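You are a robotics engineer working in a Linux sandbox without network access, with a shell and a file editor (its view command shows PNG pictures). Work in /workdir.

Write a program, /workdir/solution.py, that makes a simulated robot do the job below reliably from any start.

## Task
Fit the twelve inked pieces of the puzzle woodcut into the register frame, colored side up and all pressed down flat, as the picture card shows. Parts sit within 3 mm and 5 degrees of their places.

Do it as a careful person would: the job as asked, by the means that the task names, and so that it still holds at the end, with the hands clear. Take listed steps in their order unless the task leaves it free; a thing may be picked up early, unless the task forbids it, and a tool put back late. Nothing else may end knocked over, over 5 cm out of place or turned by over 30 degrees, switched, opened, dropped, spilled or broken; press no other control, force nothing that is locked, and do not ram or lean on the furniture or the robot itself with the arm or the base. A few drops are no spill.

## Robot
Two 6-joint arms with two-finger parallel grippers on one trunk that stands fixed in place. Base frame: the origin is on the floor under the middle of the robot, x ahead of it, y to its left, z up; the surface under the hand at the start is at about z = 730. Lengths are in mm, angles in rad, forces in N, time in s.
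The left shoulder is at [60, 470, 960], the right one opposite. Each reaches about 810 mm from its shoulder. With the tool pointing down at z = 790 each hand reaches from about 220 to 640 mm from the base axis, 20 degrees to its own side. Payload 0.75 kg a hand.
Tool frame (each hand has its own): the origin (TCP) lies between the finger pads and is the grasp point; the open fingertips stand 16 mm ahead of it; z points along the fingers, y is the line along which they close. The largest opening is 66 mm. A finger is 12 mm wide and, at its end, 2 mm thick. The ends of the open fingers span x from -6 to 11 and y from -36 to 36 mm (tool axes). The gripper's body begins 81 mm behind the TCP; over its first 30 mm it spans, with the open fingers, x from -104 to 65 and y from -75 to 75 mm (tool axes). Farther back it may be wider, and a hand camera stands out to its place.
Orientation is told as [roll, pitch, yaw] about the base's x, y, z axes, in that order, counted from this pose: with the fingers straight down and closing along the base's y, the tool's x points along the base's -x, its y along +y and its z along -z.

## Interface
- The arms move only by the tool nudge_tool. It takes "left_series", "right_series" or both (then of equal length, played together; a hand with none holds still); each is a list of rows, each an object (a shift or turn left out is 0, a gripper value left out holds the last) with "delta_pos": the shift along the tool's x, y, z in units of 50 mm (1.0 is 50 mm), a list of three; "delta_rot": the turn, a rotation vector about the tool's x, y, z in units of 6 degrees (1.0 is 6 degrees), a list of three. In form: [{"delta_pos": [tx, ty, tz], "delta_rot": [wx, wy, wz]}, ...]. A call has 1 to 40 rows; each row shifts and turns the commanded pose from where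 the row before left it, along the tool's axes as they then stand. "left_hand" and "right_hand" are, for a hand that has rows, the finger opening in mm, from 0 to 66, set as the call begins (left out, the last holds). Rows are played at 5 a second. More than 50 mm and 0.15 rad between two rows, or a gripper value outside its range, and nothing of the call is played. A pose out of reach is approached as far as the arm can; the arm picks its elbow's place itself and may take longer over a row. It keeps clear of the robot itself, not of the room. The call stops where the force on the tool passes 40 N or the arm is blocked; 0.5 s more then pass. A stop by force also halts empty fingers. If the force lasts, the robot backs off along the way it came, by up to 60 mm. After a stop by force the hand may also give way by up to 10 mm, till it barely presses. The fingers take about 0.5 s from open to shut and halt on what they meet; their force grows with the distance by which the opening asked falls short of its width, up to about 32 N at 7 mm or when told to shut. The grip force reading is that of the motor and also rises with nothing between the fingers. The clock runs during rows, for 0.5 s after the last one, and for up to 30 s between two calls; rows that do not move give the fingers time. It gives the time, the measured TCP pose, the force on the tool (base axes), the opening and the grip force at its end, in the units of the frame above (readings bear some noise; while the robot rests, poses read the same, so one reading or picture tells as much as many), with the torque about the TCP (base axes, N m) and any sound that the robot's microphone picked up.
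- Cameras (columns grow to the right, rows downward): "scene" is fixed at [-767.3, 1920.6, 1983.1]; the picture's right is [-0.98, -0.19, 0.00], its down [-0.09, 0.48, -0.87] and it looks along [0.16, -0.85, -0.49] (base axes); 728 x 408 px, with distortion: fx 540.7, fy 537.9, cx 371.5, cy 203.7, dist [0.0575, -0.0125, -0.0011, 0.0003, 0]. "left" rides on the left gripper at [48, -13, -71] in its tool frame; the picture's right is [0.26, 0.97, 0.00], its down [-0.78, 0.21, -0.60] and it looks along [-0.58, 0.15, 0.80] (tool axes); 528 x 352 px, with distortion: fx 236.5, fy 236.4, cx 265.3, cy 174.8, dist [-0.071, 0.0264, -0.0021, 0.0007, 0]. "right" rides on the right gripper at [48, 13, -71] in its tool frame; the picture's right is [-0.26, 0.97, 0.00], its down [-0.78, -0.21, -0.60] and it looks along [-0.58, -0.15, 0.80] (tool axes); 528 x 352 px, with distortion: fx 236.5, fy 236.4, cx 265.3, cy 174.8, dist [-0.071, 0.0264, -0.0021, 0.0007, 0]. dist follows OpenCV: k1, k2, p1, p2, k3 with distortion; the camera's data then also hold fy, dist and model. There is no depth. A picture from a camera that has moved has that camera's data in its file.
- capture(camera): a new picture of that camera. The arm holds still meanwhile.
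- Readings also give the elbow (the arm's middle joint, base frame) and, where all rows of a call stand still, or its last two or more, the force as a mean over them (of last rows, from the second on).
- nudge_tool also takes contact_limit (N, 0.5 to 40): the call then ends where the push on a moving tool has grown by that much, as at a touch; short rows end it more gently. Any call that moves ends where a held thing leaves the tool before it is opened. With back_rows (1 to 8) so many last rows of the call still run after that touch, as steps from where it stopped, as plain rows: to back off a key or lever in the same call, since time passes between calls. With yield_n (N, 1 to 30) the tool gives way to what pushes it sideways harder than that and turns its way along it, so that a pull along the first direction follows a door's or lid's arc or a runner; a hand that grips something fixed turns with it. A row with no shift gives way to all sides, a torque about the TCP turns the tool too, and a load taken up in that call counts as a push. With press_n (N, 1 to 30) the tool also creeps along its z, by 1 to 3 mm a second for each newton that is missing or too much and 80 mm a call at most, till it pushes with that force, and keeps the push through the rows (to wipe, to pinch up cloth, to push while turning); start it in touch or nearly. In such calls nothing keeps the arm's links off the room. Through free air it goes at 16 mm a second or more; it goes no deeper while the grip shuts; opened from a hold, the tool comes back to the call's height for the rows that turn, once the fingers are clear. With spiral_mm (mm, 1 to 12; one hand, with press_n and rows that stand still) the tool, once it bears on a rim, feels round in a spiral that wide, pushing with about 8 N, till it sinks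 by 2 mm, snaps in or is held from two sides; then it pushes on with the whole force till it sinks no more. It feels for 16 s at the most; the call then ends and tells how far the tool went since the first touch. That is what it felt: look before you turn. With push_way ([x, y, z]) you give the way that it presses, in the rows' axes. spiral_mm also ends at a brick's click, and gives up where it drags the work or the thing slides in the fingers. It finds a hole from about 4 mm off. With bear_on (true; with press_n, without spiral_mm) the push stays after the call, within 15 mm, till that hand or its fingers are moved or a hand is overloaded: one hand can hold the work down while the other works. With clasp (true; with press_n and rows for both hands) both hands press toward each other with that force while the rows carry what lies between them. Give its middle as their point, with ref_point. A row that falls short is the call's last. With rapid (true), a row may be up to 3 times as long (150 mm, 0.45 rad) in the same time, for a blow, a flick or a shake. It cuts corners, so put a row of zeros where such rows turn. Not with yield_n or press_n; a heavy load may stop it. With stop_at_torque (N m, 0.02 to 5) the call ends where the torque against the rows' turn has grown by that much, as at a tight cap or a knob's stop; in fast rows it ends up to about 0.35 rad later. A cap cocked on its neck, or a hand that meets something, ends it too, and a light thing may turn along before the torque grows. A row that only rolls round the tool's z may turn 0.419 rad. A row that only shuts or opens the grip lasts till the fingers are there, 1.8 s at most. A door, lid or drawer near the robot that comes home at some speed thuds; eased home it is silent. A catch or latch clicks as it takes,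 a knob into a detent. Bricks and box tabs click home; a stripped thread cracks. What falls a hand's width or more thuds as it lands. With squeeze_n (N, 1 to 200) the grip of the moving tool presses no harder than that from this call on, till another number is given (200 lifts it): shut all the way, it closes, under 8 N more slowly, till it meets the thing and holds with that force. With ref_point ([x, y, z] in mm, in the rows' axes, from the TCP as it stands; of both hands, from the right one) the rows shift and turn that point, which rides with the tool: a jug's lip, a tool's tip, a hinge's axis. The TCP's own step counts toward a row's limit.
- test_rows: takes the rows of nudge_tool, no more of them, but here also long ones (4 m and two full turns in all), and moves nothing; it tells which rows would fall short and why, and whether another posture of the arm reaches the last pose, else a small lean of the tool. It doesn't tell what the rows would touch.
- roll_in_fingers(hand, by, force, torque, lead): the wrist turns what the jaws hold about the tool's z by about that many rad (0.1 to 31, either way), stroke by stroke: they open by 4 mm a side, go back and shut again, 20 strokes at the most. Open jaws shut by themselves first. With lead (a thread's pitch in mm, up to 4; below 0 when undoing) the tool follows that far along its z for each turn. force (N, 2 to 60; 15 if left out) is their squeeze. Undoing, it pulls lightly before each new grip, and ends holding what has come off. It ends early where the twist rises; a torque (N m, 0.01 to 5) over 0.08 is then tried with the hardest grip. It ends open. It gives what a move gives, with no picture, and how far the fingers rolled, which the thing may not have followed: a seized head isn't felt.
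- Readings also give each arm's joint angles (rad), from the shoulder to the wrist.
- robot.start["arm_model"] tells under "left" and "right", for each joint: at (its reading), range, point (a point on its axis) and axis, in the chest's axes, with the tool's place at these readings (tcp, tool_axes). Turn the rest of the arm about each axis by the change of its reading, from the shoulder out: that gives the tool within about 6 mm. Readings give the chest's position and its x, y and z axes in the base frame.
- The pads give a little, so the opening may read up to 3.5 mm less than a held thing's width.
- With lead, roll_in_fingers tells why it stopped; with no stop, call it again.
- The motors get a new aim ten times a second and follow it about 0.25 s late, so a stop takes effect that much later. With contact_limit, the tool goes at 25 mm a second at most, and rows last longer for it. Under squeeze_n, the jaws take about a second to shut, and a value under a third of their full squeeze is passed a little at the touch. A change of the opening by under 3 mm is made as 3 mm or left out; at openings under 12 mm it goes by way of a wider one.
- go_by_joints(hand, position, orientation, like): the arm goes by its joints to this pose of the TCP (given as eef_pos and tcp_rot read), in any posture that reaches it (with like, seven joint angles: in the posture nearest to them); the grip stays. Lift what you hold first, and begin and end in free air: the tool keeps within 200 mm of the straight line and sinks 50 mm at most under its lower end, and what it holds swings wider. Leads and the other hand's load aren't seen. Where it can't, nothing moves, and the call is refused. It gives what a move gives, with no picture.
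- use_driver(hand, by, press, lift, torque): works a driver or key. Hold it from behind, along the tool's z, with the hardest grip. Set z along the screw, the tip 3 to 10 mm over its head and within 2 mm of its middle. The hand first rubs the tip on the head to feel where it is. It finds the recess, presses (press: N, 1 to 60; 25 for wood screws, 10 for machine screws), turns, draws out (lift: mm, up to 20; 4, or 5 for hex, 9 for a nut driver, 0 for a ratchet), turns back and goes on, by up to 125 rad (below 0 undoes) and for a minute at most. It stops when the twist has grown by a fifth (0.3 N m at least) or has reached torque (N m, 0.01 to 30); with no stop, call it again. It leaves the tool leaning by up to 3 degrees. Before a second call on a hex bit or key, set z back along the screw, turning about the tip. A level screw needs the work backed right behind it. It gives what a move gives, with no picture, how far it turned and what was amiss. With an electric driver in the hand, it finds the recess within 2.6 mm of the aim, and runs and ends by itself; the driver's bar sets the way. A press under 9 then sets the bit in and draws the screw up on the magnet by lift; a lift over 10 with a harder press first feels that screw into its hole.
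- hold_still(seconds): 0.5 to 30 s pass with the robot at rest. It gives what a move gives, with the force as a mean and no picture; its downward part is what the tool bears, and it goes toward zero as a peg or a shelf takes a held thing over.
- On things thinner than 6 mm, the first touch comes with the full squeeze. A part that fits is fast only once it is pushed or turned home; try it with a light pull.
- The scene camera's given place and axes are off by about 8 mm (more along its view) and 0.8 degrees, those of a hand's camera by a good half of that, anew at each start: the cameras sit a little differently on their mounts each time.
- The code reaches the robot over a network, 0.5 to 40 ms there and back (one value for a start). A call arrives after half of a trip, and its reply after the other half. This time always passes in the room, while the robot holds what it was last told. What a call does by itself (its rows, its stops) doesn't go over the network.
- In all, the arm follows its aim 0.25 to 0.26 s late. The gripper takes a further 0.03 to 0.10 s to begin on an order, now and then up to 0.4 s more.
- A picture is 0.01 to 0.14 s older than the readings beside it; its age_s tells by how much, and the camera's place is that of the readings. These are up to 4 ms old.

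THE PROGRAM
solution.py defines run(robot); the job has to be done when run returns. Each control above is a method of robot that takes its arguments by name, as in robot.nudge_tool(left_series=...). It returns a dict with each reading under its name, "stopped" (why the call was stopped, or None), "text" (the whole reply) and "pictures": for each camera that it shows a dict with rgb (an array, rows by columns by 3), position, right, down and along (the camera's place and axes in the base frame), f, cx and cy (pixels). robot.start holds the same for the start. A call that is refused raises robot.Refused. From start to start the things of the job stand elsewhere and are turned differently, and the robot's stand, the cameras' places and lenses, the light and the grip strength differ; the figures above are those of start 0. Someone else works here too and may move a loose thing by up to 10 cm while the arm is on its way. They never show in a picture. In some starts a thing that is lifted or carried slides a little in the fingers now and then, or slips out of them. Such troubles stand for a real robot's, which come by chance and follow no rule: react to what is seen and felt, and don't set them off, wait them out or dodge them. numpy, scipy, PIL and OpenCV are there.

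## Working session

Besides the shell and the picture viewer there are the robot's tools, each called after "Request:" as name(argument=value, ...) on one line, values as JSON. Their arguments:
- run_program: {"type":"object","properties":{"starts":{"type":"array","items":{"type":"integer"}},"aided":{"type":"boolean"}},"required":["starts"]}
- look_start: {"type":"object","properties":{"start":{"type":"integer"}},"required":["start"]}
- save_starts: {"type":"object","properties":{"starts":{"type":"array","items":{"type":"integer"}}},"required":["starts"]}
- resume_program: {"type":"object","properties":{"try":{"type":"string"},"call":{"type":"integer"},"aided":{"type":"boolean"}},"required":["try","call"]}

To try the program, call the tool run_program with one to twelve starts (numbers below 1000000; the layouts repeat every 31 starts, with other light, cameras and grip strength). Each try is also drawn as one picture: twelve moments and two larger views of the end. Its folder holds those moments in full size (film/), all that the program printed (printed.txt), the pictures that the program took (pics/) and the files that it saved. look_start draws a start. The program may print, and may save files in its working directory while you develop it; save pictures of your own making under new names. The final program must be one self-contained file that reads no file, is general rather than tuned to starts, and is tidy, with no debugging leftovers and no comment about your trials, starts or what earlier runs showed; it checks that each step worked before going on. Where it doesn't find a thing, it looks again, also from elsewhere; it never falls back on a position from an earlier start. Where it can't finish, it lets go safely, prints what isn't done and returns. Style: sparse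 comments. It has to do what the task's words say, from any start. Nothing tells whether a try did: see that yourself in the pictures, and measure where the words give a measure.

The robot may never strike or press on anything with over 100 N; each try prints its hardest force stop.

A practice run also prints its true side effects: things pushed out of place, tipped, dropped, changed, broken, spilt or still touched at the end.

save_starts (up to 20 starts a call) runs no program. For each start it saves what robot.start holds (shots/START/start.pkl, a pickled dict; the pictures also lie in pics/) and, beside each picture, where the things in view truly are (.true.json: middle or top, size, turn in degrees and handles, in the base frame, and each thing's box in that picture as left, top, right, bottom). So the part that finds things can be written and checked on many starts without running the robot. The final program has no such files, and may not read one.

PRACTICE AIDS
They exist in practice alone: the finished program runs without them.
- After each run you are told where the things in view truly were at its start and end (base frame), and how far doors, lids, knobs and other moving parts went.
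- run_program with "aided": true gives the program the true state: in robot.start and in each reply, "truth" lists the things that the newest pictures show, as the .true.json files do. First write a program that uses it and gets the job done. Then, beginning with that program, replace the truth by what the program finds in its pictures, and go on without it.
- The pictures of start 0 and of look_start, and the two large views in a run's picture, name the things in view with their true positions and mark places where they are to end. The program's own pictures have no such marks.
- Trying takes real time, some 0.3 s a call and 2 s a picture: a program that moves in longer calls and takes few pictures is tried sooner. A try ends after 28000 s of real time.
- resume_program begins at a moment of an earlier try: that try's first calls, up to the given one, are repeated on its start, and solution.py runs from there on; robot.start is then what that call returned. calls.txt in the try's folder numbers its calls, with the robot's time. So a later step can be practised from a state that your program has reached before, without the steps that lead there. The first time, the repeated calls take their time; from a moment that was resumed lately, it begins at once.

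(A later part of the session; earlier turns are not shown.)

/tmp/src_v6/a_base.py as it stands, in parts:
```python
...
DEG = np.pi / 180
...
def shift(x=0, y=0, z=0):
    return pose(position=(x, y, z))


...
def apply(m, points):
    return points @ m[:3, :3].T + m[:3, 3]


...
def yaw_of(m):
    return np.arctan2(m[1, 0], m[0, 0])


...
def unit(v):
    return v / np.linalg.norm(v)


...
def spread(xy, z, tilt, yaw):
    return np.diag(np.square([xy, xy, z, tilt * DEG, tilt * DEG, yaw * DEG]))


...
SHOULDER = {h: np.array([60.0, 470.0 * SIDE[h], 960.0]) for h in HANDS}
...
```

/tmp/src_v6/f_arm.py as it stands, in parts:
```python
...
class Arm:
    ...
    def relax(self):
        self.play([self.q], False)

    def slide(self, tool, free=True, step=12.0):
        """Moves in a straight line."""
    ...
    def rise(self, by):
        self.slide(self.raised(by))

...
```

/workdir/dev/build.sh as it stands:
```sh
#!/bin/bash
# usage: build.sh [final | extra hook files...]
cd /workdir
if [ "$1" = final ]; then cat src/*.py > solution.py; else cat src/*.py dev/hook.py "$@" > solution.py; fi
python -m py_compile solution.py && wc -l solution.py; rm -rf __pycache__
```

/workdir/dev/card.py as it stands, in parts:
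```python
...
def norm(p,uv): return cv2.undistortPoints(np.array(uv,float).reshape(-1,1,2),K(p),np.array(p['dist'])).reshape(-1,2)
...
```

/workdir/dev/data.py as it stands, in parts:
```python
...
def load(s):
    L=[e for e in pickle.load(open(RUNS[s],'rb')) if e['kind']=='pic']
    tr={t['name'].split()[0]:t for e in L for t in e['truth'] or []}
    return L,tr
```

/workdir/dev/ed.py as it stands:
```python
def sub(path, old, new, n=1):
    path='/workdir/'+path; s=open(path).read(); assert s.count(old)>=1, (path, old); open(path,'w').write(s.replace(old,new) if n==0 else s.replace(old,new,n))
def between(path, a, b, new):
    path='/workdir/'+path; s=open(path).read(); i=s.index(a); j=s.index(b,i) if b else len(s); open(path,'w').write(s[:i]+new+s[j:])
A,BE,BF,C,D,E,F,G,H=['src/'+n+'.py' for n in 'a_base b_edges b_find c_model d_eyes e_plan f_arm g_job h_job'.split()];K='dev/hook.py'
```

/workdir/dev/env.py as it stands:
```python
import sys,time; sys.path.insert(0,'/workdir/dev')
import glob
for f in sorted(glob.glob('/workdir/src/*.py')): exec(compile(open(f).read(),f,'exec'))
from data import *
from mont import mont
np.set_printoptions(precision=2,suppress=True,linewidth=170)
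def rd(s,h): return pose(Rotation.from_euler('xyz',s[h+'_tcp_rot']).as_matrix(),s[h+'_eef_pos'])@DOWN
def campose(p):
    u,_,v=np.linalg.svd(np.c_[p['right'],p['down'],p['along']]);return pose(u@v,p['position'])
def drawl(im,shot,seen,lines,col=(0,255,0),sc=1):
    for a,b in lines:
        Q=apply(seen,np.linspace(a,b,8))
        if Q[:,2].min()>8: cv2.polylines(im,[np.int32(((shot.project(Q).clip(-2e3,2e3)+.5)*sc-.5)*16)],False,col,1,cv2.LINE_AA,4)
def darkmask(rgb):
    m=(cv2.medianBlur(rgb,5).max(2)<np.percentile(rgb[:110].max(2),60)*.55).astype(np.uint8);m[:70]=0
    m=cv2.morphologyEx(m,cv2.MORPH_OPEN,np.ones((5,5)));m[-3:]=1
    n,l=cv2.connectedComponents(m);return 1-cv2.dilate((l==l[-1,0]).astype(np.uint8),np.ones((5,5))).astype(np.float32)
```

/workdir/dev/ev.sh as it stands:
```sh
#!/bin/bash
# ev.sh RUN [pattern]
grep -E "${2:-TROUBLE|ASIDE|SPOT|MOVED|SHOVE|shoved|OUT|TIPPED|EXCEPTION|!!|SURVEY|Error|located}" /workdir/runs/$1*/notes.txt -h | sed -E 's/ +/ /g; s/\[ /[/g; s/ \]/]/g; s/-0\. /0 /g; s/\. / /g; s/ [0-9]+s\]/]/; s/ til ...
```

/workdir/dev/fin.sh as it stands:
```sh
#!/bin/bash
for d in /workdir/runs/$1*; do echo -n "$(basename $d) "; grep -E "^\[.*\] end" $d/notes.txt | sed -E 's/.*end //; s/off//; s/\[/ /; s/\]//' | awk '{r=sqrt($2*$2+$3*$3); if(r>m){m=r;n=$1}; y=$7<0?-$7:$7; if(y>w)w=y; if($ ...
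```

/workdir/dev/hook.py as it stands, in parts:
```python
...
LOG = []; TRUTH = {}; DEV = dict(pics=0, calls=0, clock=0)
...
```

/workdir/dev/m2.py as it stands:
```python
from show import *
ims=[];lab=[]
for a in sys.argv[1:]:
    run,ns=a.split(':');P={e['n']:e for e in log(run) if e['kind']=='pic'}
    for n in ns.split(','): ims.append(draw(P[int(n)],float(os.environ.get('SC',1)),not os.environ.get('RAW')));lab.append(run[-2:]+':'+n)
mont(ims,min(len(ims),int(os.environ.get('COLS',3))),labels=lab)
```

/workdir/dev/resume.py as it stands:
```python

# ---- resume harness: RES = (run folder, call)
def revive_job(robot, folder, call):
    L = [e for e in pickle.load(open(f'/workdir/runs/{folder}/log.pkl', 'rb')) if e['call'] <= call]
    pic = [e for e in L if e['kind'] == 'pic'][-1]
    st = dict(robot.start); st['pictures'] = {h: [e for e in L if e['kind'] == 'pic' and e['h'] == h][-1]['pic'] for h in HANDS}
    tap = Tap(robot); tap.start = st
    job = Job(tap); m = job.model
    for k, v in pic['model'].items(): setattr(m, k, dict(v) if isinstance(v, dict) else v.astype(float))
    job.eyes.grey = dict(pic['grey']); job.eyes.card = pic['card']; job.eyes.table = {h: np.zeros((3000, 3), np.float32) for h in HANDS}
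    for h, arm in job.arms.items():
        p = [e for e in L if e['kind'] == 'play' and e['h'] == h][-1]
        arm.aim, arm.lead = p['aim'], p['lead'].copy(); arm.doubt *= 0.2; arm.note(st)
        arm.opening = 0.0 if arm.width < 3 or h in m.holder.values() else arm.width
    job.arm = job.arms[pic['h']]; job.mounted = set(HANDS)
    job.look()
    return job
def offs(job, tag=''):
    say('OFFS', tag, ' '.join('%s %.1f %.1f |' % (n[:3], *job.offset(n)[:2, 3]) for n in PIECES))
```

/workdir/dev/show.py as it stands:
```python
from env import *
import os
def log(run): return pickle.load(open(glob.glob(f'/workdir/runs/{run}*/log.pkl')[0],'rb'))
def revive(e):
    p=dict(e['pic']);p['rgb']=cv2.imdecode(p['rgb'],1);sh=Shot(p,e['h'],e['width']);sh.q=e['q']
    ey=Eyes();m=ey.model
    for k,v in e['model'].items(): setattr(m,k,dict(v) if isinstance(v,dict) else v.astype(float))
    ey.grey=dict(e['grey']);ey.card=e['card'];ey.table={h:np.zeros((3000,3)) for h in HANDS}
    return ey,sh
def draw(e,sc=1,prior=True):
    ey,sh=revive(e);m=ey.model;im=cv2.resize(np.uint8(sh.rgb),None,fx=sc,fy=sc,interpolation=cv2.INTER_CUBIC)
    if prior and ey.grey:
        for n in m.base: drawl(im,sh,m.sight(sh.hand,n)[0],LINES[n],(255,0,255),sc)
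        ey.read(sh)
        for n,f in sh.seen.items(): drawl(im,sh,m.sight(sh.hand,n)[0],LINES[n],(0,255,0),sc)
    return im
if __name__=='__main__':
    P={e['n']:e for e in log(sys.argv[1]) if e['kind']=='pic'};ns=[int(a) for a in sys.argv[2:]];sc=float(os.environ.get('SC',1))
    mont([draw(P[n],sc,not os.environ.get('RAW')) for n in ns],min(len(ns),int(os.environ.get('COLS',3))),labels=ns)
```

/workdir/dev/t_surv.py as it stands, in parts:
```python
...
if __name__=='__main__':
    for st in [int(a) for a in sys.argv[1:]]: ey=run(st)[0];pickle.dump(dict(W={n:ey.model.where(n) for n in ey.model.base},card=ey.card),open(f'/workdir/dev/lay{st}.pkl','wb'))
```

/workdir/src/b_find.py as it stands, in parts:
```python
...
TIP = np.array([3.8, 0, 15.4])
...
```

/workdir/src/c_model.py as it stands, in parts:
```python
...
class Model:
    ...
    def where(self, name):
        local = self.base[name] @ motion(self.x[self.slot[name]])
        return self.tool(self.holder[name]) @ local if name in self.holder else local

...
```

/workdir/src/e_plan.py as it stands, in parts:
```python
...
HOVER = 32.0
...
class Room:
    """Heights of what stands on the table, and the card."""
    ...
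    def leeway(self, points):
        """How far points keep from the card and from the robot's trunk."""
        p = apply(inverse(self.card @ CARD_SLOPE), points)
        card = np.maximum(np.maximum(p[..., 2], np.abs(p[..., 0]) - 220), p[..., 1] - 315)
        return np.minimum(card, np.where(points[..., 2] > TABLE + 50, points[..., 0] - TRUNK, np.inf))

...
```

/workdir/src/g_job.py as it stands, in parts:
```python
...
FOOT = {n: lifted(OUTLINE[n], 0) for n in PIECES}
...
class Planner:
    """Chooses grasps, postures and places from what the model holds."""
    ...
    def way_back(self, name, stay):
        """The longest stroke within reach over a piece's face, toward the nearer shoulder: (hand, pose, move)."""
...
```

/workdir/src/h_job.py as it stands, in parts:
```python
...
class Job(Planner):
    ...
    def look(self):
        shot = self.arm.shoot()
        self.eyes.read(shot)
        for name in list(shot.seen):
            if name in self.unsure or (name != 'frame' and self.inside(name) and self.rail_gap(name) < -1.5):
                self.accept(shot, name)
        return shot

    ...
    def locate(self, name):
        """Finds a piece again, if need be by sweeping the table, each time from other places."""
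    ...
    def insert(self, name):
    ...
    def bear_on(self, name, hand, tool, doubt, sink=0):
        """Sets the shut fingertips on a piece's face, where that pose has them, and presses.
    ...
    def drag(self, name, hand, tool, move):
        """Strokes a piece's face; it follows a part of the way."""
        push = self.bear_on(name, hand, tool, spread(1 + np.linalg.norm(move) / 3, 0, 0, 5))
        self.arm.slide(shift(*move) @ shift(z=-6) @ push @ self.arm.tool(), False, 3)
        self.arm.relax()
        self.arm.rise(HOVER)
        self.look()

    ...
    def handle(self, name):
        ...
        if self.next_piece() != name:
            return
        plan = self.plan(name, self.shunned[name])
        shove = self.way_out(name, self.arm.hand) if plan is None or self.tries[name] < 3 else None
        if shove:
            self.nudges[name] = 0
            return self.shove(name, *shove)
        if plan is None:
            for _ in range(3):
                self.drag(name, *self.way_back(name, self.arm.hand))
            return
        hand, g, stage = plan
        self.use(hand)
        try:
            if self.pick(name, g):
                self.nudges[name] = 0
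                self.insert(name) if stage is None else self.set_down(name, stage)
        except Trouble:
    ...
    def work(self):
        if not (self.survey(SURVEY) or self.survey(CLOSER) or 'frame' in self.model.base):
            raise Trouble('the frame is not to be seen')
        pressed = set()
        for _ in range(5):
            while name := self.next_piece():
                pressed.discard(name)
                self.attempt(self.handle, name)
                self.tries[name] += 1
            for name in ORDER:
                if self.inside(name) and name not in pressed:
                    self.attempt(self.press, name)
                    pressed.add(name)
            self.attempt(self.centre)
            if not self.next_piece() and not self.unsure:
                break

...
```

Request:
resume_program(try="030_start411", call=138, aided=true)

```text
start 411: the program ran to its end; ended at 409 s after 117 calls; force stops 0; side effects: none; picture: runs/038_start411/film.png
truly, at the start (base frame, mm): grey woodcut piece middle [367.0, 310.0, 739.0], turned -112.0 degrees; blue woodcut piece middle [427.0, 193.0, 739.0], turned 16.0 degrees; teal woodcut piece middle [601.0, -218.0, 739.0], turned -32.0 degrees; green woodcut piece middle [350.0, -104.0, 739.0], turned 73.0 degrees; brown woodcut piece middle [613.0, -30.0, 739.0], turned -163.0 degrees; yellow woodcut piece middle [328.0, 112.0, 739.0], turned -83.0 degrees; white woodcut piece middle [357.0, 35.0, 739.0], turned -71.0 degrees; pink woodcut piece middle [619.0, 86.0, 739.0], turned 21.0 degrees; red woodcut piece middle [540.0, 175.0, 739.0], turned 100.0 degrees; black woodcut piece middle [552.0, -319.0, 739.0], turned -143.0 degrees; purple woodcut piece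 middle [463.0, 321.0, 739.0], turned 147.0 degrees; orange woodcut piece middle [652.0, 316.0, 739.0], turned 81.0 degrees
truly, at the end (base frame, mm): grey woodcut piece middle [432.0, 53.0, 748.0], turned -91.0 degrees; blue woodcut piece middle [424.0, -11.0, 748.0], turned -90.0 degrees; teal woodcut piece middle [437.0, -73.0, 748.0], turned -90.0 degrees; green woodcut piece middle [460.0, 40.0, 748.0], turned -93.0 degrees; brown woodcut piece middle [623.0, -57.0, 739.0], turned -176.0 degrees; yellow woodcut piece middle [328.0, 112.0, 739.0], turned -83.0 degrees; white woodcut piece middle [357.0, 35.0, 739.0], turned -71.0 degrees; pink woodcut piece middle [619.0, 86.0, 739.0], turned 21.0 degrees; red woodcut piece middle [540.0, 175.0, 739.0], turned 100.0 degrees; black woodcut piece middle [552.0, -319.0, 739.0], turned -143.0 degrees; purple woodcut piece middle [463.0, 321.0, 739.0], turned 147.0 degrees; orange woodcut piece middle [652.0, 316.0, 739.0], turned 81.0 degrees; picture card middle [777.0, -2.0, 863.0], turned -92.0 degrees; scrap tray middle [400.0, 510.0, 745.0], turned -90.0 degrees; roller handle middle [610.0, 690.0, 752.0], turned -90.0 degrees; roller spindle middle [430.0, 800.0, 846.0], turned -90.0 degrees
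brown at [ 623.7  -62.7  730.     0.    -0.  -176.3]
```

```bash
cd /workdir; dev/ev.sh 038 "DRAG|dragged|SHOVE|shoved|TROUBLE|PLAN|SPOT" | cut -c1-150
```

```text
[3 p2] SPOT brown True at [652.5 -35.2 730 0 0 146.6] true [652 -31 739.] yaw 147.0 tilt 0
[3 p2] PLAN brown None
[3 p2] DRAG brown right [-8.9 -6.5 0.] at [652.5 -35.2 730 0 0 146.6] tip [636 -23.5 751.6] z [4.9 4.9 -7.2]
[11 p4] dragged at [651.4 -36.4 730 0 0 146.9] true [650 -32 739.] yaw 147.0 tilt 0
[11 p4] DRAG brown right [-8.9 -6.5 0.] at [651.4 -36.4 730 0 0 146.9] tip [634.8 -24.8 751.6] z [4.9 4.9 -7.2]
[19 p6] dragged at [650.1 -37.1 730 0 0 147.1] true [649 -32 739.] yaw 147.0 tilt 0
[19 p6] DRAG brown right [-11.3 -8.3 0.] at [650.1 -37.1 730 0 0 147.1] tip [635.1 -23 751.6] z [4.9 4.9 -7.2]
[27 p8] dragged at [648.4 -38.1 730 0 0 147.1] true [648 -34 739.] yaw 148.0 tilt 0
[27 p8] PLAN brown None
[27 p8] DRAG brown right [-11.3 -8.3 0.] at [648.4 -38.1 730 0 0 147.1] tip [633.5 -24 751.6] z [4.9 4.9 -7.2]
[35 p10] dragged at [646.7 -39.1 730 0 0 147.6] true [646 -34 739.] yaw 148.0 tilt 0
[35 p10] DRAG brown right [-13.7 -10.1 0.] at [646.7 -39.1 730 0 0 147.6] tip [638.8 -26.7 751.6] z [6 3.5 -7.2]
[43 p12] dragged at [644.8 -40.3 730 0 0 147.9] true [644 -36 739.] yaw 148.0 tilt 0
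[43 p12] DRAG brown right [-16.1 -11.8 0.] at [644.8 -40.3 730 0 0 147.9] tip [636 -23.8 751.6] z [6 3.5 -7.2]
[51 p14] dragged at [642.2 -41.9 730 0 0 148.7] true [641 -37 739.] yaw 149.0 tilt 0
[51 p14] PLAN brown None
[51 p14] DRAG brown right [-16.9 -12.4 0.] at [642.2 -41.9 730 0 0 148.7] tip [635.8 -27.1 751.6] z [6 3.5 -7.2]
[59 p16] dragged at [639.6 -43.5 730 0 0 149.4] true [639 -39 739.] yaw 150.0 tilt 0
[59 p16] DRAG brown right [-19.3 -14.2 0.] at [639.6 -43.5 730 0 0 149.4] tip [642.2 -30.9 751.6] z [6 3.5 -7.2]
[67 p18] dragged at [636.7 -45.7 730 0 0 149.8] true [636 -41 739.] yaw 150.0 tilt 0
[67 p18] DRAG brown right [-19.3 -14.2 0.] at [636.7 -45.7 730 0 0 149.8] tip [647.1 -37.5 751.6] z [6 3.5 -7.2]
[75 p20] dragged at [633.7 -47.7 730 0 0 150.] true [633 -43 739.] yaw 150.0 tilt 0
[75 p20] PLAN brown None
[75 p20] DRAG brown right [-21.7 -16 0.] at [633.7 -47.7 730 0 0 150.] tip [642.9 -35.4 751.6] z [6 3.5 -7.2]
[83 p22] dragged at [630.2 -50.2 730 0 0 150.2] true [629 -46 739.] yaw 150.0 tilt 0
[83 p22] DRAG brown right [-21.7 -16 0.] at [630.2 -50.2 730 0 0 150.2] tip [639.4 -37.9 751.6] z [6 3.5 -7.2]
[91 p24] dragged at [627.6 -52.3 730 0 0 150.3] true [627 -48 739.] yaw 151.0 tilt 0
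[91 p24] DRAG brown right [-21.7 -16 0.] at [627.6 -52.3 730 0 0 150.3] tip [636.8 -40 751.6] z [6 3.5 -7.2]
[99 p26] dragged at [623.6 -55.1 730 0 0 150.8] true [623 -51 739.] yaw 151.0 tilt 0
[99 p26] PLAN brown None
[99 p26] SHOVE brown right [8.6 -41.1 0.] at [623.6 -55.1 730 0 0 150.8]
[108 p28] shoved brown by [1.9 -27.6 0.] at [625.5 -82.7 730 0 0 153.1] 
[108 p28] PLAN brown None
[108 p28] SHOVE brown right [0.6 32.5 0.] at [625.5 -82.7 730 0 0 153.1]
[117 p30] shoved brown by [-1.8 20 -0.] at [623.7 -62.7 730 0 0 -176.3] 
```

```bash
cd /workdir; python - <<'EOF'
import sys; sys.path.insert(0,'/workdir/dev')
from ed import *
sub(H,'''            for _ in range(3):
                self.drag(''','''            for _ in range(5):
                self.drag(''')
EOF
dev/build.sh; cp -r src /tmp/src_v7
```

```text
2257 solution.py
```

Request:
run_program(starts=[444,620,621,623,625,627], aided=true)

```text
start 444: the program ran to its end; ended at 732 s after 465 calls; force stops 0; side effects: none; picture: runs/039_start444/film.png
truly, at the start (base frame, mm): grey woodcut piece middle [319.0, 299.0, 739.0], turned 99.0 degrees; blue woodcut piece middle [556.0, -85.0, 739.0], turned 76.0 degrees; teal woodcut piece middle [376.0, -207.0, 739.0], turned -6.0 degrees; green woodcut piece middle [457.0, -238.0, 739.0], turned 95.0 degrees; brown woodcut piece middle [417.0, -361.0, 739.0], turned -92.0 degrees; yellow woodcut piece middle [388.0, 129.0, 739.0], turned -102.0 degrees; white woodcut piece middle [330.0, -322.0, 739.0], turned 100.0 degrees; pink woodcut piece middle [502.0, -342.0, 739.0], turned 142.0 degrees; red woodcut piece middle [289.0, 200.0, 739.0], turned 117.0 degrees; black woodcut piece middle [280.0, -126.0, 739.0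], turned -178.0 degrees; purple woodcut piece middle [436.0, 314.0, 739.0], turned 6.0 degrees; orange woodcut piece middle [556.0, 266.0, 739.0], turned 21.0 degrees
truly, at the end (base frame, mm): grey woodcut piece middle [381.0, 3.0, 748.0], turned -90.0 degrees; blue woodcut piece middle [374.0, -60.0, 748.0], turned -90.0 degrees; teal woodcut piece middle [387.0, -123.0, 748.0], turned -90.0 degrees; green woodcut piece middle [408.0, -9.0, 748.0], turned -90.0 degrees; brown woodcut piece middle [395.0, -72.0, 748.0], turned -90.0 degrees; yellow woodcut piece middle [436.0, -123.0, 748.0], turned -90.0 degrees; white woodcut piece middle [444.0, -76.0, 748.0], turned -90.0 degrees; pink woodcut piece middle [443.0, -34.0, 748.0], turned -91.0 degrees; red woodcut piece middle [456.0, -2.0, 748.0], turned -90.0 degrees; black woodcut piece middle [464.0, 14.0, 748.0], turned -90.0 degrees; purple woodcut piece middle [475.0, -42.0, 748.0], turned -90.0 degrees; orange woodcut piece middle [471.0, -112.0, 748.0], turned -90.0 degrees; scrap tray middle [350.0, 460.0, 745.0], turned -90.0 degrees; knurled end nut middle [550.0, 560.0, 738.0], turned -90.0 degrees; roller handle middle [560.0, 640.0, 752.0], turned -90.0 degrees
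All twelve pieces lie in their places, pressed flat.
{'SURVEY:': 1, 'PLAN': 13, 'IN': 12, 'RELEASED': 13, 'SHOVE': 6, 'PRESS': 12} inside 12
clock 732.0 calls 465 pics 139 cpu 57

start 620: the program ran to its end; ended at 784 s after 470 calls; force stops 0; side effects: none; picture: runs/039_start620/film.png
truly, at the start (base frame, mm): grey woodcut piece middle [437.0, 214.0, 739.0], turned 118.0 degrees; blue woodcut piece middle [582.0, 196.0, 739.0], turned -131.0 degrees; teal woodcut piece middle [616.0, -275.0, 739.0], turned -171.0 degrees; green woodcut piece middle [499.0, -248.0, 739.0], turned 157.0 degrees; brown woodcut piece middle [263.0, -200.0, 739.0], turned -70.0 degrees; yellow woodcut piece middle [297.0, -51.0, 739.0], turned 87.0 degrees; white woodcut piece middle [350.0, -237.0, 739.0], turned 158.0 degrees; pink woodcut piece middle [480.0, -391.0, 739.0], turned 69.0 degrees; red woodcut piece middle [561.0, -55.0, 739.0], turned 72.0 degrees; black woodcut piece middle [384.0, -418.0, 739.0], turned -63.0 degrees; purple woodcut piece middle [389.0, 111.0, 739.0], turned 34.0 degrees; orange woodcut piece middle [537.0, 317.0, 739.0], turned 125.0 degrees
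truly, at the end (base frame, mm): grey woodcut piece middle [381.0, 3.0, 748.0], turned -90.0 degrees; blue woodcut piece middle [374.0, -60.0, 748.0], turned -90.0 degrees; teal woodcut piece middle [387.0, -122.0, 748.0], turned -90.0 degrees; green woodcut piece middle [407.0, -9.0, 748.0], turned -90.0 degrees; brown woodcut piece middle [395.0, -72.0, 748.0], turned -90.0 degrees; yellow woodcut piece middle [436.0, -124.0, 748.0], turned -90.0 degrees; white woodcut piece middle [444.0, -76.0, 748.0], turned -90.0 degrees; pink woodcut piece middle [441.0, -34.0, 748.0], turned -91.0 degrees; red woodcut piece middle [457.0, -4.0, 748.0], turned -92.0 degrees; black woodcut piece middle [464.0, 14.0, 748.0], turned -90.0 degrees; purple woodcut piece middle [475.0, -42.0, 748.0], turned -90.0 degrees; orange woodcut piece middle [470.0, -112.0, 748.0], turned -90.0 degrees; scrap tray middle [350.0, 460.0, 745.0], turned -90.0 degrees; roller handle middle [560.0, 640.0, 752.0], turned -90.0 degrees; roller spindle middle [380.0, 750.0, 846.0], turned -90.0 degrees
All twelve pieces lie in their places, pressed flat.
{'SURVEY:': 1, 'PLAN': 16, 'IN': 12, 'RELEASED': 16, 'SHOVE': 2, 'PRESS': 12} inside 12
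clock 783.5 calls 470 pics 139 cpu 59

start 621: the program ran to its end; ended at 741 s after 488 calls; force stops 0; side effects: none; picture: runs/039_start621/film.png
truly, at the start (base frame, mm): grey woodcut piece middle [299.0, -1.0, 739.0], turned -105.0 degrees; blue woodcut piece middle [542.0, 77.0, 739.0], turned -99.0 degrees; teal woodcut piece middle [579.0, -129.0, 739.0], turned -148.0 degrees; green woodcut piece middle [335.0, -242.0, 739.0], turned 92.0 degrees; brown woodcut piece middle [543.0, -346.0, 739.0], turned -63.0 degrees; yellow woodcut piece middle [517.0, 274.0, 739.0], turned -8.0 degrees; white woodcut piece middle [427.0, -322.0, 739.0], turned 165.0 degrees; pink woodcut piece middle [450.0, -226.0, 739.0], turned -48.0 degrees; red woodcut piece middle [595.0, 278.0, 739.0], turned -90.0 degrees; black woodcut piece middle [283.0, -160.0, 739.0], turned 93.0 degrees; purple woodcut piece middle [378.0, 151.0, 739.0], turned 24.0 degrees; orange woodcut piece middle [395.0, 315.0, 739.0], turned -93.0 degrees
truly, at the end (base frame, mm): grey woodcut piece middle [381.0, 3.0, 748.0], turned -90.0 degrees; blue woodcut piece middle [374.0, -59.0, 748.0], turned -90.0 degrees; teal woodcut piece middle [387.0, -122.0, 748.0], turned -90.0 degrees; green woodcut piece middle [407.0, -11.0, 748.0], turned -89.0 degrees; brown woodcut piece middle [396.0, -73.0, 748.0], turned -90.0 degrees; yellow woodcut piece middle [437.0, -123.0, 748.0], turned -90.0 degrees; white woodcut piece middle [445.0, -76.0, 748.0], turned -90.0 degrees; pink woodcut piece middle [443.0, -35.0, 748.0], turned -90.0 degrees; red woodcut piece middle [458.0, -3.0, 748.0], turned -90.0 degrees; black woodcut piece middle [464.0, 14.0, 748.0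], turned -90.0 degrees; purple woodcut piece middle [475.0, -41.0, 748.0], turned -90.0 degrees; orange woodcut piece middle [471.0, -112.0, 748.0], turned -90.0 degrees; scrap tray middle [350.0, 460.0, 745.0], turned -90.0 degrees; roller handle middle [560.0, 640.0, 752.0], turned -90.0 degrees
All twelve pieces lie in their places, pressed flat.
{'SURVEY:': 1, 'PLAN': 14, 'IN': 12, 'RELEASED': 14, 'SHOVE': 4, 'PRESS': 13, 'SPOT': 1, 'OUT': 1} inside 12
clock 741.1 calls 488 pics 145 cpu 59

start 623: the program ran to its end; ended at 867 s after 551 calls; force stops 0; side effects: none; picture: runs/039_start623/film.png
truly, at the start (base frame, mm): grey woodcut piece middle [473.0, 137.0, 739.0], turned -139.0 degrees; blue woodcut piece middle [337.0, 325.0, 739.0], turned 87.0 degrees; teal woodcut piece middle [560.0, -59.0, 739.0], turned 159.0 degrees; green woodcut piece middle [376.0, -310.0, 739.0], turned -168.0 degrees; brown woodcut piece middle [405.0, -228.0, 739.0], turned 7.0 degrees; yellow woodcut piece middle [355.0, 172.0, 739.0], turned 80.0 degrees; white woodcut piece middle [433.0, -155.0, 739.0], turned 73.0 degrees; pink woodcut piece middle [490.0, -333.0, 739.0], turned -71.0 degrees; red woodcut piece middle [564.0, 93.0, 739.0], turned -168.0 degrees; black woodcut piece middle [309.0, -128.0, 739.0], turned 169.0 degrees; purple woodcut piece middle [248.0, 48.0, 739.0], turned -65.0 degrees; orange woodcut piece middle [466.0, 309.0, 739.0], turned -149.0 degrees
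truly, at the end (base frame, mm): grey woodcut piece middle [381.0, 53.0, 748.0], turned -90.0 degrees; blue woodcut piece middle [374.0, -9.0, 748.0], turned -90.0 degrees; teal woodcut piece middle [387.0, -73.0, 748.0], turned -90.0 degrees; green woodcut piece middle [407.0, 41.0, 748.0], turned -90.0 degrees; brown woodcut piece middle [395.0, -22.0, 748.0], turned -90.0 degrees; yellow woodcut piece middle [437.0, -74.0, 748.0], turned -90.0 degrees; white woodcut piece middle [444.0, -25.0, 748.0], turned -90.0 degrees; pink woodcut piece middle [443.0, 17.0, 748.0], turned -89.0 degrees; red woodcut piece middle [456.0, 47.0, 748.0], turned -91.0 degrees; black woodcut piece middle [463.0, 64.0, 748.0], turned -91.0 degrees; purple woodcut piece middle [475.0, 9.0, 748.0], turned -90.0 degrees; orange woodcut piece middle [471.0, -62.0, 748.0], turned -90.0 degrees; scrap tray middle [350.0, 510.0, 745.0], turned -90.0 degrees; knurled end nut middle [550.0, 610.0, 738.0], turned -90.0 degrees; roller handle middle [560.0, 690.0, 752.0], turned -90.0 degrees; roller spindle middle [380.0, 800.0, 846.0], turned -90.0 degrees
All twelve pieces lie in their places, pressed flat.
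{'SURVEY:': 1, 'PLAN': 18, 'TROUBLE': 4, 'SPOT': 4, 'IN': 12, 'RELEASED': 13, 'MOVED': 1, 'SHOVE': 8, 'OUT': 1, 'PRESS': 12} inside 12
clock 867.2 calls 551 pics 157 cpu 74

start 625: the program ran to its end; ended at 824 s after 461 calls; force stops 0; side effects: none; picture: runs/039_start625/film.png
truly, at the start (base frame, mm): grey woodcut piece middle [538.0, 381.0, 739.0], turned -114.0 degrees; blue woodcut piece middle [460.0, 312.0, 739.0], turned 116.0 degrees; teal woodcut piece middle [547.0, -108.0, 739.0], turned -89.0 degrees; green woodcut piece middle [582.0, -269.0, 739.0], turned -146.0 degrees; brown woodcut piece middle [431.0, -299.0, 739.0], turned 25.0 degrees; yellow woodcut piece middle [355.0, 79.0, 739.0], turned 2.0 degrees; white woodcut piece middle [468.0, -208.0, 739.0], turned 164.0 degrees; pink woodcut piece middle [319.0, -240.0, 739.0], turned 148.0 degrees; red woodcut piece middle [542.0, 469.0, 739.0], turned -99.0 degrees; black woodcut piece middle [369.0, -112.0, 739.0], turned -165.0 degrees; purple woodcut piece middle [574.0, 248.0, 739.0], turned -81.0 degrees; orange woodcut piece middle [721.0, 335.0, 739.0], turned -110.0 degrees
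truly, at the end (base frame, mm): grey woodcut piece middle [431.0, 153.0, 748.0], turned -90.0 degrees; blue woodcut piece middle [424.0, 89.0, 748.0], turned -90.0 degrees; green woodcut piece middle [458.0, 140.0, 748.0], turned -90.0 degrees; yellow woodcut piece middle [487.0, 26.0, 748.0], turned -92.0 degrees; white woodcut piece middle [495.0, 76.0, 748.0], turned -90.0 degrees; pink woodcut piece middle [492.0, 116.0, 748.0], turned -90.0 degrees; red woodcut piece middle [507.0, 146.0, 748.0], turned -90.0 degrees; black woodcut piece middle [514.0, 164.0, 748.0], turned -90.0 degrees; purple woodcut piece middle [525.0, 110.0, 748.0], turned -90.0 degrees; scrap tray middle [400.0, 610.0, 745.0], turned -90.0 degrees; knurled end nut middle [600.0, 710.0, 738.0], turned -90.0 degrees
Not in place: orange. Last trouble: it is out of reach
{'SURVEY:': 1, 'PLAN': 26, 'IN': 11, 'RELEASED': 14, 'SPOT': 1, 'MOVED': 2, 'TROUBLE': 10, 'SHOVE': 5, 'PRESS': 11} inside 11
clock 824.4 calls 461 pics 135 cpu 159

start 627: the program ran to its end; ended at 781 s after 475 calls; force stops 0; side effects: none; picture: runs/039_start627/film.png
truly, at the start (base frame, mm): grey woodcut piece middle [434.0, 401.0, 739.0], turned -152.0 degrees; blue woodcut piece middle [582.0, 185.0, 739.0], turned 122.0 degrees; teal woodcut piece middle [430.0, -141.0, 739.0], turned 168.0 degrees; green woodcut piece middle [585.0, 40.0, 739.0], turned 103.0 degrees; brown woodcut piece middle [298.0, -79.0, 739.0], turned -58.0 degrees; yellow woodcut piece middle [284.0, 302.0, 739.0], turned -121.0 degrees; white woodcut piece middle [370.0, -235.0, 739.0], turned -63.0 degrees; pink woodcut piece middle [635.0, -194.0, 739.0], turned -169.0 degrees; red woodcut piece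 middle [303.0, 143.0, 739.0], turned -125.0 degrees; black woodcut piece middle [554.0, -169.0, 739.0], turned -171.0 degrees; purple woodcut piece middle [575.0, 454.0, 739.0], turned 142.0 degrees; orange woodcut piece middle [447.0, 276.0, 739.0], turned -160.0 degrees; picture card middle [750.0, 140.0, 863.0], turned -92.0 degrees
truly, at the end (base frame, mm): grey woodcut piece middle [381.0, 103.0, 748.0], turned -90.0 degrees; blue woodcut piece middle [374.0, 40.0, 748.0], turned -90.0 degrees; teal woodcut piece middle [387.0, -23.0, 748.0], turned -90.0 degrees; green woodcut piece middle [407.0, 91.0, 748.0], turned -90.0 degrees; brown woodcut piece middle [395.0, 28.0, 748.0], turned -90.0 degrees; yellow woodcut piece middle [437.0, -24.0, 748.0], turned -91.0 degrees; white woodcut piece middle [444.0, 24.0, 748.0], turned -90.0 degrees; pink woodcut piece middle [442.0, 67.0, 748.0], turned -89.0 degrees; red woodcut piece middle [455.0, 98.0, 748.0], turned -90.0 degrees; black woodcut piece middle [464.0, 114.0, 748.0], turned -90.0 degrees; purple woodcut piece middle [475.0, 59.0, 748.0], turned -90.0 degrees; orange woodcut piece middle [471.0, -12.0, 748.0], turned -90.0 degrees; scrap tray middle [350.0, 560.0, 745.0], turned -90.0 degrees; knurled end nut middle [550.0, 660.0, 738.0], turned -90.0 degrees; roller handle middle [560.0, 740.0, 752.0], turned -90.0 degrees; roller spindle middle [380.0, 850.0, 846.0], turned -90.0 degrees
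All twelve pieces lie in their places, pressed flat.
{'SURVEY:': 1, 'PLAN': 15, 'IN': 12, 'RELEASED': 15, 'SHOVE': 3, 'PRESS': 12} inside 12
clock 781.5 calls 475 pics 139 cpu 55
```

```bash
cd /workdir; dev/fin.sh 039; dev/ev.sh 039_start625 "orange|TROUBLE" | grep -v "look" | head -40; dev/ev.sh 039_start623 "TROUBLE|SPOT|MOVED|OUT|TIPPED"
```

```text
039_start444 max off 1.8 red yaw 0.6 z 0.1
039_start620 max off 1.6 pink yaw 2.2 z 0.1
039_start621 max off 1.6 blue yaw 1.1 z 0.1
039_start623 max off 1.7 green yaw 0.9 z 0.1
039_start625 max off 778.9 orange yaw 2.1 z 279.1
039_start627 max off 1.9 brown yaw 0.7 z 0.1
[167 p59] PLAN orange left g 15 cost 3.7 w 53.2 lean 24 at [717.4 337.8 730 0 0 -109.5] stage None
[170 p60] refit orange False
[170 p60] refit orange True
[170 p60] find_tipped orange True
[170 p60] SPOT orange True at [765.7 281.3 739.7 -3.7 2 -110.6] true [788 272 739.] yaw -108.0 tilt 0
[170 p60] MOVED orange at [765.7 281.3 739.7 -3.7 2 -110.6] true [788 272 739.] yaw -108.0 tilt 0
[170 p60] PLAN orange left g 230 cost 8.9 w 53.2 lean 44 at [765.7 281.3 739.7 -3.7 2 -110.6] stage None
[172 p61] MOVED orange at [778.1 279.6 730 -0.5 -0.1 -107.8] true [788 272 739.] yaw -108.0 tilt 0
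[172 p61] PLAN orange None
[172 p61] TROUBLE it is out of reach
[172 p61] PLAN orange None
[172 p61] TROUBLE it is out of reach
[172 p61] PLAN orange None
[172 p61] TROUBLE it is out of reach
[172 p61] PLAN orange None
[172 p61] TROUBLE it is out of reach
[386 p122] PLAN orange None
[386 p122] TROUBLE it is out of reach
[386 p122] PLAN orange None
[386 p122] TROUBLE it is out of reach
[386 p122] PLAN orange None
[386 p122] TROUBLE it is out of reach
[386 p122] PLAN orange None
[386 p122] TROUBLE it is out of reach
[386 p122] PLAN orange None
[386 p122] TROUBLE it is out of reach
[386 p122] PLAN orange None
[386 p122] TROUBLE it is out of reach
[461 p135] end orange at [778.9 279.1 729.8 -0.3 0.2 -107.7]
[53 p22] TROUBLE stopped in row 15 (left hand): the held thing left the tool; the commanded pose is now the measured one
[57 p23] SPOT grey True off [2.5 11.2 4.5 -7.7 7.6 -25.8] true [394 49 751.] yaw -116.0 tilt 12
[100 p38] SPOT teal True at [606.2 -52.7 730 0 0 161.6] true [612 -55 739.] yaw 161.0 tilt 0
[100 p38] MOVED teal at [606.2 -52.7 730 0 0 161.6] true [612 -55 739.] yaw 161.0 tilt 0
[105 p39] TROUBLE the grip is wrong
[109 p40] SPOT teal True at [613.1 -43.4 730 0 0 162.8] true [619 -46 739.] yaw 163.0 tilt 0
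[137 p46] TROUBLE stopped in row 29 (right hand): the held thing left the tool; the commanded pose is now the measured one
[141 p47] SPOT teal True off [5.6 11.3 4.6 -1 -11 25.6] true [398 -76 752.] yaw -64.0 tilt 11
[236 p75] TROUBLE the fingers do not get down
[308 p94] OUT yellow way -15 [-2.5 1.2] room 0.3 off [2.9 0.8 32.2 1.1 4.4 0.2] foot 34.3
```

View /workdir/runs/039_start625/film.png

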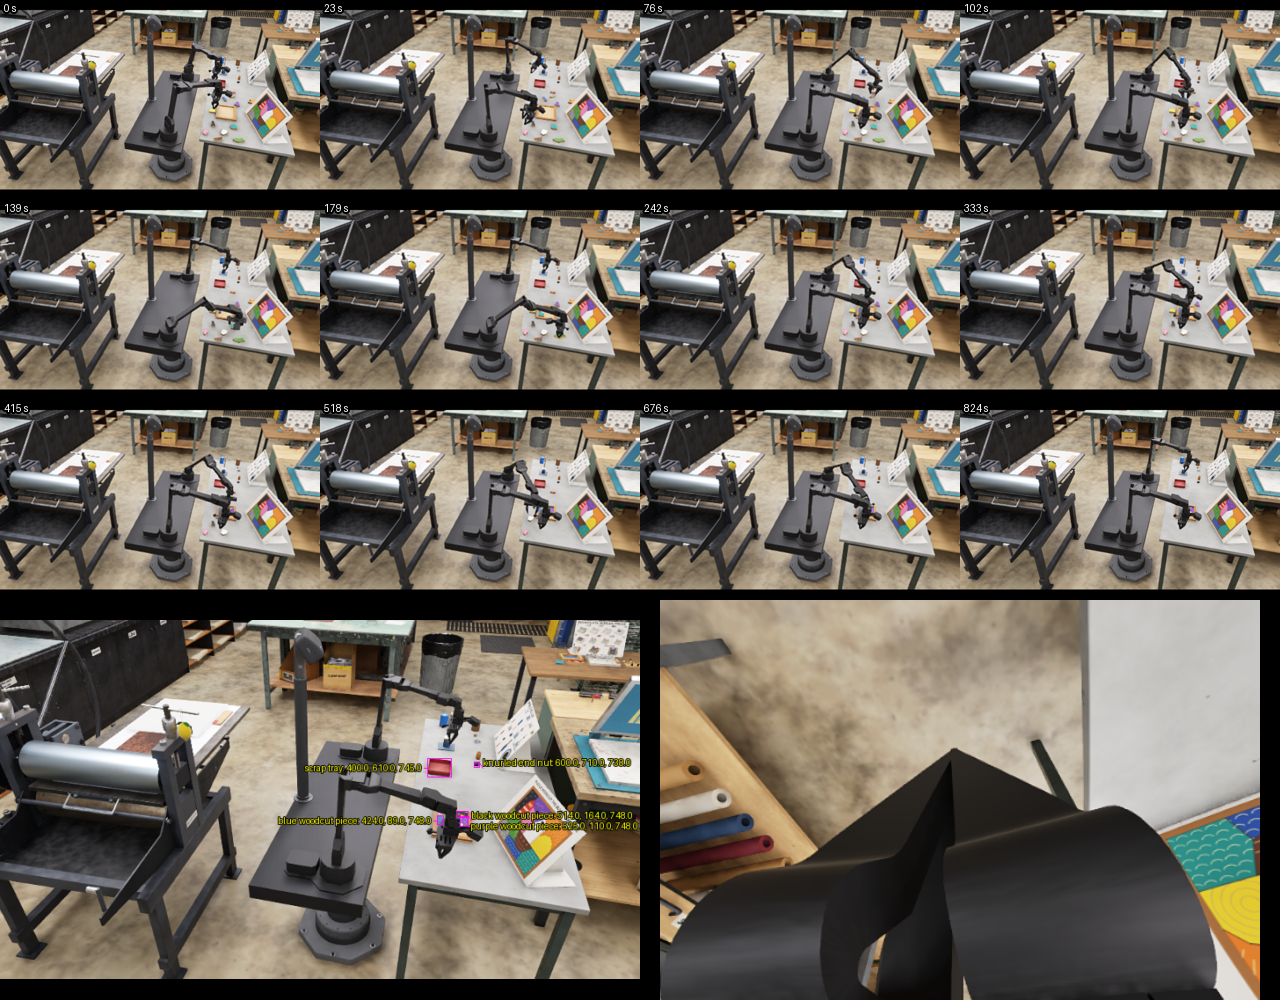

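```bash
cd /workdir/dev; export OMP_NUM_THREADS=1 OPENBLAS_NUM_THREADS=1; python m2.py 039_start625:60,61; cat > t_far2.py <<'EOF'
from show import *
np.set_printoptions(precision=1,suppress=True,linewidth=160)
e=[e for e in log('039_start625') if e['kind']=='pic'][61]
ey,sh=revive(e);P=Planner(ey);m=ey.model;name='orange'
print(m.where(name)[:3,3], 'card', ey.card[:3,3], yaw_of(ey.card)/DEG)
F=apply(m.where(name),FOOT[name]);print(np.c_[F,np.linalg.norm((F-SHOULDER['left'])[:,:2],axis=1), Room(ey).leeway(F+(0,0,18))])
print(m.x[:6]/DEG, m.x[6:9])
EOF
python t_far2.py; grep -h "MOVED" ../runs/0{2,3}*/notes.txt | sed -E 's/.*MOVED //' | grep "true" | sed -E 's/ at.*true//' | head -60 | cut -c1-40 | paste - - -
```

```text
[778.1 279.6 730. ] card [702.  -52.8 730. ] -72.0
[[813.6 302.5 729.7 772.   83.5]
 [796.  314.3 729.8 752.3 100.1]
 [779.2 294.6 729.9 740.3  86.5]
 [757.2 301.7 730.  717.2 100.1]
 [765.9 289.1 730.  728.7  85.4]
 [766.4 270.8 730.1 734.   67.8]
 [755.3 256.2 730.3 727.5  57.4]
 [740.9 251.  730.4 715.2  56.9]
 [791.8 234.7 730.2 768.7  25.7]]
[-1.4 -0.1 -0.3  3.   1.4 -1.4] [-6.2  1.9 -0.2]
brown off [-1.2  4.   0.   0.  -0.   0.7	brown off [-1.3  4.1 -0.   0.   0.   0.5	teal off [-0.5  0.7 -0.   0.   0.   1.1]
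brown off [-1.1  1.7  0.   0.  -0.  -1.3	brown off [-1.2  0.7  0.1  0.1 -0.  -3. 	green off [ 1.9 -0.1 -0.  -0.  -0.  -0.7
brown [ 298.    3.  739.] yaw 91.0 tilt 	brown [ 544. -207.  739.] yaw 138.0 tilt	grey [ 566.  148.  739.] yaw 58.0 tilt 0
yellow [ 571.  161.  739.] yaw 86.0 tilt	grey [ 393.  447.  739.] yaw -157.0 tilt	purple [ 522.  297.  739.] yaw 3.0 tilt 
green [ 478. -259.  739.] yaw 95.0 tilt 	purple [ 308.   95.  739.] yaw 20.0 tilt	orange [ 418.  346.  739.] yaw -148.0 ti
orange [ 394.  364.  739.] yaw -145.0 ti	grey [ 676.  283.  739.] yaw 102.0 tilt 	brown [ 582. -301.  739.] yaw -79.0 tilt
grey [ 325.   99.  739.] yaw 63.0 tilt 0	black [ 348. -255.  739.] yaw 137.0 tilt	grey [282.  -5. 739.] yaw -90.0 tilt 0
yellow [ 316.  314.  739.] yaw -30.0 til	yellow [ 316.  314.  739.] yaw -30.0 til	blue [ 436.  280.  739.] yaw -164.0 tilt
teal [612. -55. 739.] yaw 161.0 tilt 0	orange [ 788.  272.  739.] yaw -108.0 ti	orange [ 788.  272.  739.] yaw -108.0 ti
```

View /tmp/m.png

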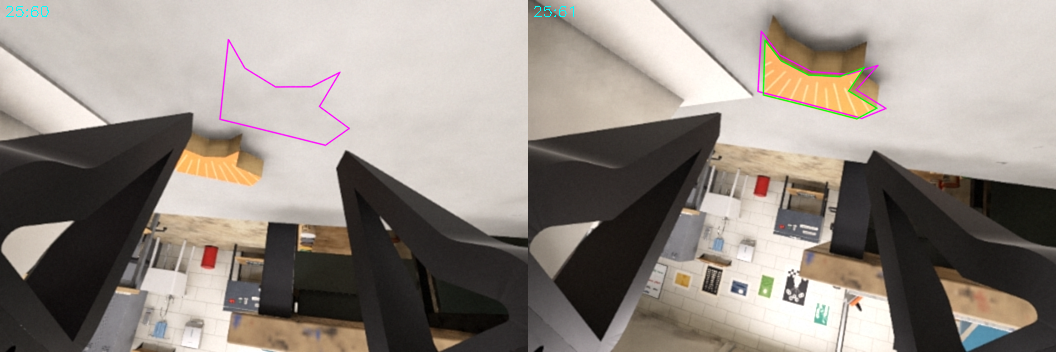

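```bash
cd /workdir; cat > dev/x_drag2.py <<'EOF'
def run(robot):
    job = revive_job(robot, '030_start411', 138)
    name = 'brown'; job.unsure.add(name); job.locate(name)
    for step, depth in ((1, 6), (0.3, 6), (0.3, 2), (3, 14), (0.5, 14), (12, 6)):
        hand, tool, move = job.way_back(name, job.arm.hand); move = 10 * unit(move)
        push = job.bear_on(name, hand, tool, spread(4, 0, 0, 5)); p0 = job.model.where(name)
        arm = job.arm; t0 = arm.tool()
        arm.slide(shift(*move) @ shift(z=-depth) @ push @ t0, False, step); F = DEV['reply'][hand + '_ft_force']; d = apply(arm.tool(), TIP) - apply(t0, TIP)
        arm.relax(); arm.rise(HOVER); job.look()
        print(step, depth, 'tip', d, F, 'piece', (job.model.where(name) - p0)[:3, 3])
    pickle.dump(LOG, open('log.pkl', 'wb'))
EOF
dev/build.sh dev/resume.py dev/x_drag2.py
```

```text
2287 solution.py
```

Request:
resume_program(try="030_start411", call=138, aided=true)

```text
start 411: the program ran to its end; ended at 318 s after 54 calls; force stops 0; side effects: none; picture: runs/040_start411/film.png
truly, at the start (base frame, mm): grey woodcut piece middle [367.0, 310.0, 739.0], turned -112.0 degrees; blue woodcut piece middle [427.0, 193.0, 739.0], turned 16.0 degrees; teal woodcut piece middle [601.0, -218.0, 739.0], turned -32.0 degrees; green woodcut piece middle [350.0, -104.0, 739.0], turned 73.0 degrees; brown woodcut piece middle [613.0, -30.0, 739.0], turned -163.0 degrees; yellow woodcut piece middle [328.0, 112.0, 739.0], turned -83.0 degrees; white woodcut piece middle [357.0, 35.0, 739.0], turned -71.0 degrees; pink woodcut piece middle [619.0, 86.0, 739.0], turned 21.0 degrees; red woodcut piece middle [540.0, 175.0, 739.0], turned 100.0 degrees; black woodcut piece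 middle [552.0, -319.0, 739.0], turned -143.0 degrees; purple woodcut piece middle [463.0, 321.0, 739.0], turned 147.0 degrees; orange woodcut piece middle [652.0, 316.0, 739.0], turned 81.0 degrees
truly, at the end (base frame, mm): grey woodcut piece middle [432.0, 53.0, 748.0], turned -91.0 degrees; blue woodcut piece middle [424.0, -11.0, 748.0], turned -90.0 degrees; teal woodcut piece middle [437.0, -73.0, 748.0], turned -90.0 degrees; green woodcut piece middle [460.0, 40.0, 748.0], turned -93.0 degrees; brown woodcut piece middle [648.0, -32.0, 739.0], turned 148.0 degrees; yellow woodcut piece middle [328.0, 112.0, 739.0], turned -83.0 degrees; white woodcut piece middle [357.0, 35.0, 739.0], turned -71.0 degrees; pink woodcut piece middle [619.0, 86.0, 739.0], turned 21.0 degrees; red woodcut piece middle [540.0, 175.0, 739.0], turned 100.0 degrees; black woodcut piece middle [552.0, -319.0, 739.0], turned -143.0 degrees; purple woodcut piece middle [463.0, 321.0, 739.0], turned 147.0 degrees; orange woodcut piece middle [652.0, 316.0, 739.0], turned 81.0 degrees; picture card middle [777.0, -2.0, 863.0], turned -92.0 degrees; scrap tray middle [400.0, 510.0, 745.0], turned -90.0 degrees; knurled end nut middle [600.0, 610.0, 738.0], turned -90.0 degrees; roller handle middle [610.0, 690.0, 752.0], turned -90.0 degrees
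1 6 tip [-5.2 -3.9  0.2] [8.6, 5.4, -2.1] piece [-0.4 -0.8  0. ]
0.3 6 tip [-6.  -3.8  0.1] [8.5, 6.7, -1.1] piece [-0.8 -0.6 -0. ]
0.3 2 tip [-7.  -4.3  0.1] [10.7, 6.5, -2.9] piece [-0.6 -0.4  0. ]
3 14 tip [-3.8 -1.4 -0.1] [5.7, 4.3, -0.3] piece [-0.2 -0.2 -0. ]
0.5 14 tip [-3.8 -1.5 -0.1] [7.2, 5.7, 0.3] piece [ 0.1  0.3  0. ]
12 6 tip [-5.8 -3.4  0.3] [8.7, 6.3, -2.3] piece [-1.5 -0.5 -0. ]
```

```bash
cd /workdir/dev; export OMP_NUM_THREADS=1 OPENBLAS_NUM_THREADS=1; cat > t_moves.py <<'EOF'
import pickle,glob,numpy as np
np.set_printoptions(precision=0,suppress=True)
seen=set();n=0
for d in sorted(glob.glob('/workdir/runs/0*')):
    try: L=pickle.load(open(d+'/log.pkl','rb'))
    except Exception: continue
    P=[e for e in L if isinstance(e,dict) and e.get('kind')=='pic' and e.get('truth')]
    if len(P)<100: continue
    st=d.split('start')[1]
    if st in seen: continue
    seen.add(st);first={};held=set();out=[]
    for e in P:
        held|=set(e['model']['holder'])
        for k,t in e['truth'].items():
            if 'woodcut' not in t['name'] or k in held: continue
            first.setdefault(k,[np.array(t['centre'][:2]),None,None])
            c=np.array(t['centre'][:2])
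            if np.linalg.norm(c-first[k][0])>20 and (first[k][2] is None or e['n']<first[k][2]+2): first[k][1]=c; first[k][2]=first[k][2] or e['n']
    D=lambda c:min(np.hypot(c[0]-60,c[1]-s) for s in (470,-470))
    print(st,*[f"{k} p{i} {a} by {b-a} {np.linalg.norm(b-a):.0f} D {D(a):.0f}>{D(b):.0f};" for k,(a,b,i) in first.items() if b is not None], 'maxD %.0f'%max(D(v[0]) for v in first.values()))
EOF
python t_moves.py
```

```text
3 blue p28 [337. 325.] by [-76.  65.] 100 D 313>216; black p105 [ 309. -128.] by [-3. 44.] 44 D 423>458; maxD 647
4 blue p28 [609. -51.] by [-11. -52.] 53 D 691>651; pink p352 [ 539. -339.] by [ 0. 68.] 68 D 497>519; purple p159 [380. 234.] by [-2. 27.] 27 D 398>381; maxD 691
0 maxD 651
1 maxD 622
13 blue p29 [613. -34.] by [  3. -22.] 22 D 704>693; maxD 704
6 grey p22 [707. 301.] by [-20.  -9.] 22 D 669>652; red p124 [594. -33.] by [23. -1.] 23 D 690>707; maxD 690
9 brown p61 [252. -40.] by [46. 43.] 63 D 471>524; maxD 683
15 brown p49 [ 636. -220.] by [-92.  13.] 93 D 628>551; maxD 628
18 maxD 701
2 grey p21 [586.  78.] by [-20.  70.] 73 D 656>600; maxD 656
5 maxD 675
7 grey p21 [434. 401.] by [-41.  46.] 62 D 380>334; maxD 679
8 maxD 707
10 purple p74 [436. 314.] by [ 86. -17.] 88 D 407>493; maxD 628
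11 purple p75 [278. 241.] by [  5. -70.] 70 D 316>373; maxD 686
12 maxD 676
14 green p111 [ 521. -306.] by [-43.  47.] 64 D 489>468; maxD 655
16 maxD 652
17 maxD 672
19 maxD 674
126 maxD 656
158 orange p63 [466. 309.] by [-72.  55.] 91 D 437>350; maxD 647
190 maxD 691
222 maxD 675
254 grey p24 [707. 301.] by [-31. -18.] 36 D 669>644; red p121 [594. -33.] by [ 2. 38.] 38 D 690>710; maxD 690
286 maxD 679
62 maxD 651
94 brown p52 [ 543. -346.] by [42. 48.] 64 D 499>552; maxD 622
316 grey p22 [707. 301.] by [-25. -15.] 29 D 669>649; red p117 [594. -33.] by [ 0. 41.] 41 D 690>706; maxD 690
350 black p93 [ 318. -204.] by [ 30. -51.] 59 D 371>359; maxD 683
385 blue p29 [613. -34.] by [  5. -27.] 27 D 704>692; pink p131 [ 489. -369.] by [-18.  52.] 55 D 441>439; maxD 704
411 brown p50 [613. -30.] by [39. -1.] 39 D 707>737; maxD 707
444 maxD 628
476 maxD 686
508 yellow p155 [307. 259.] by [ 9. 55.] 56 D 325>300; maxD 676
542 blue p30 [380. 226.] by [56. 54.] 78 D 402>421; maxD 628
576 maxD 701
620 maxD 651
621 maxD 622
623 teal p38 [560. -59.] by [52.  4.] 52 D 647>691; maxD 647
625 orange p60 [721. 335.] by [ 67. -63.] 92 D 675>754; maxD 675
627 maxD 679
```

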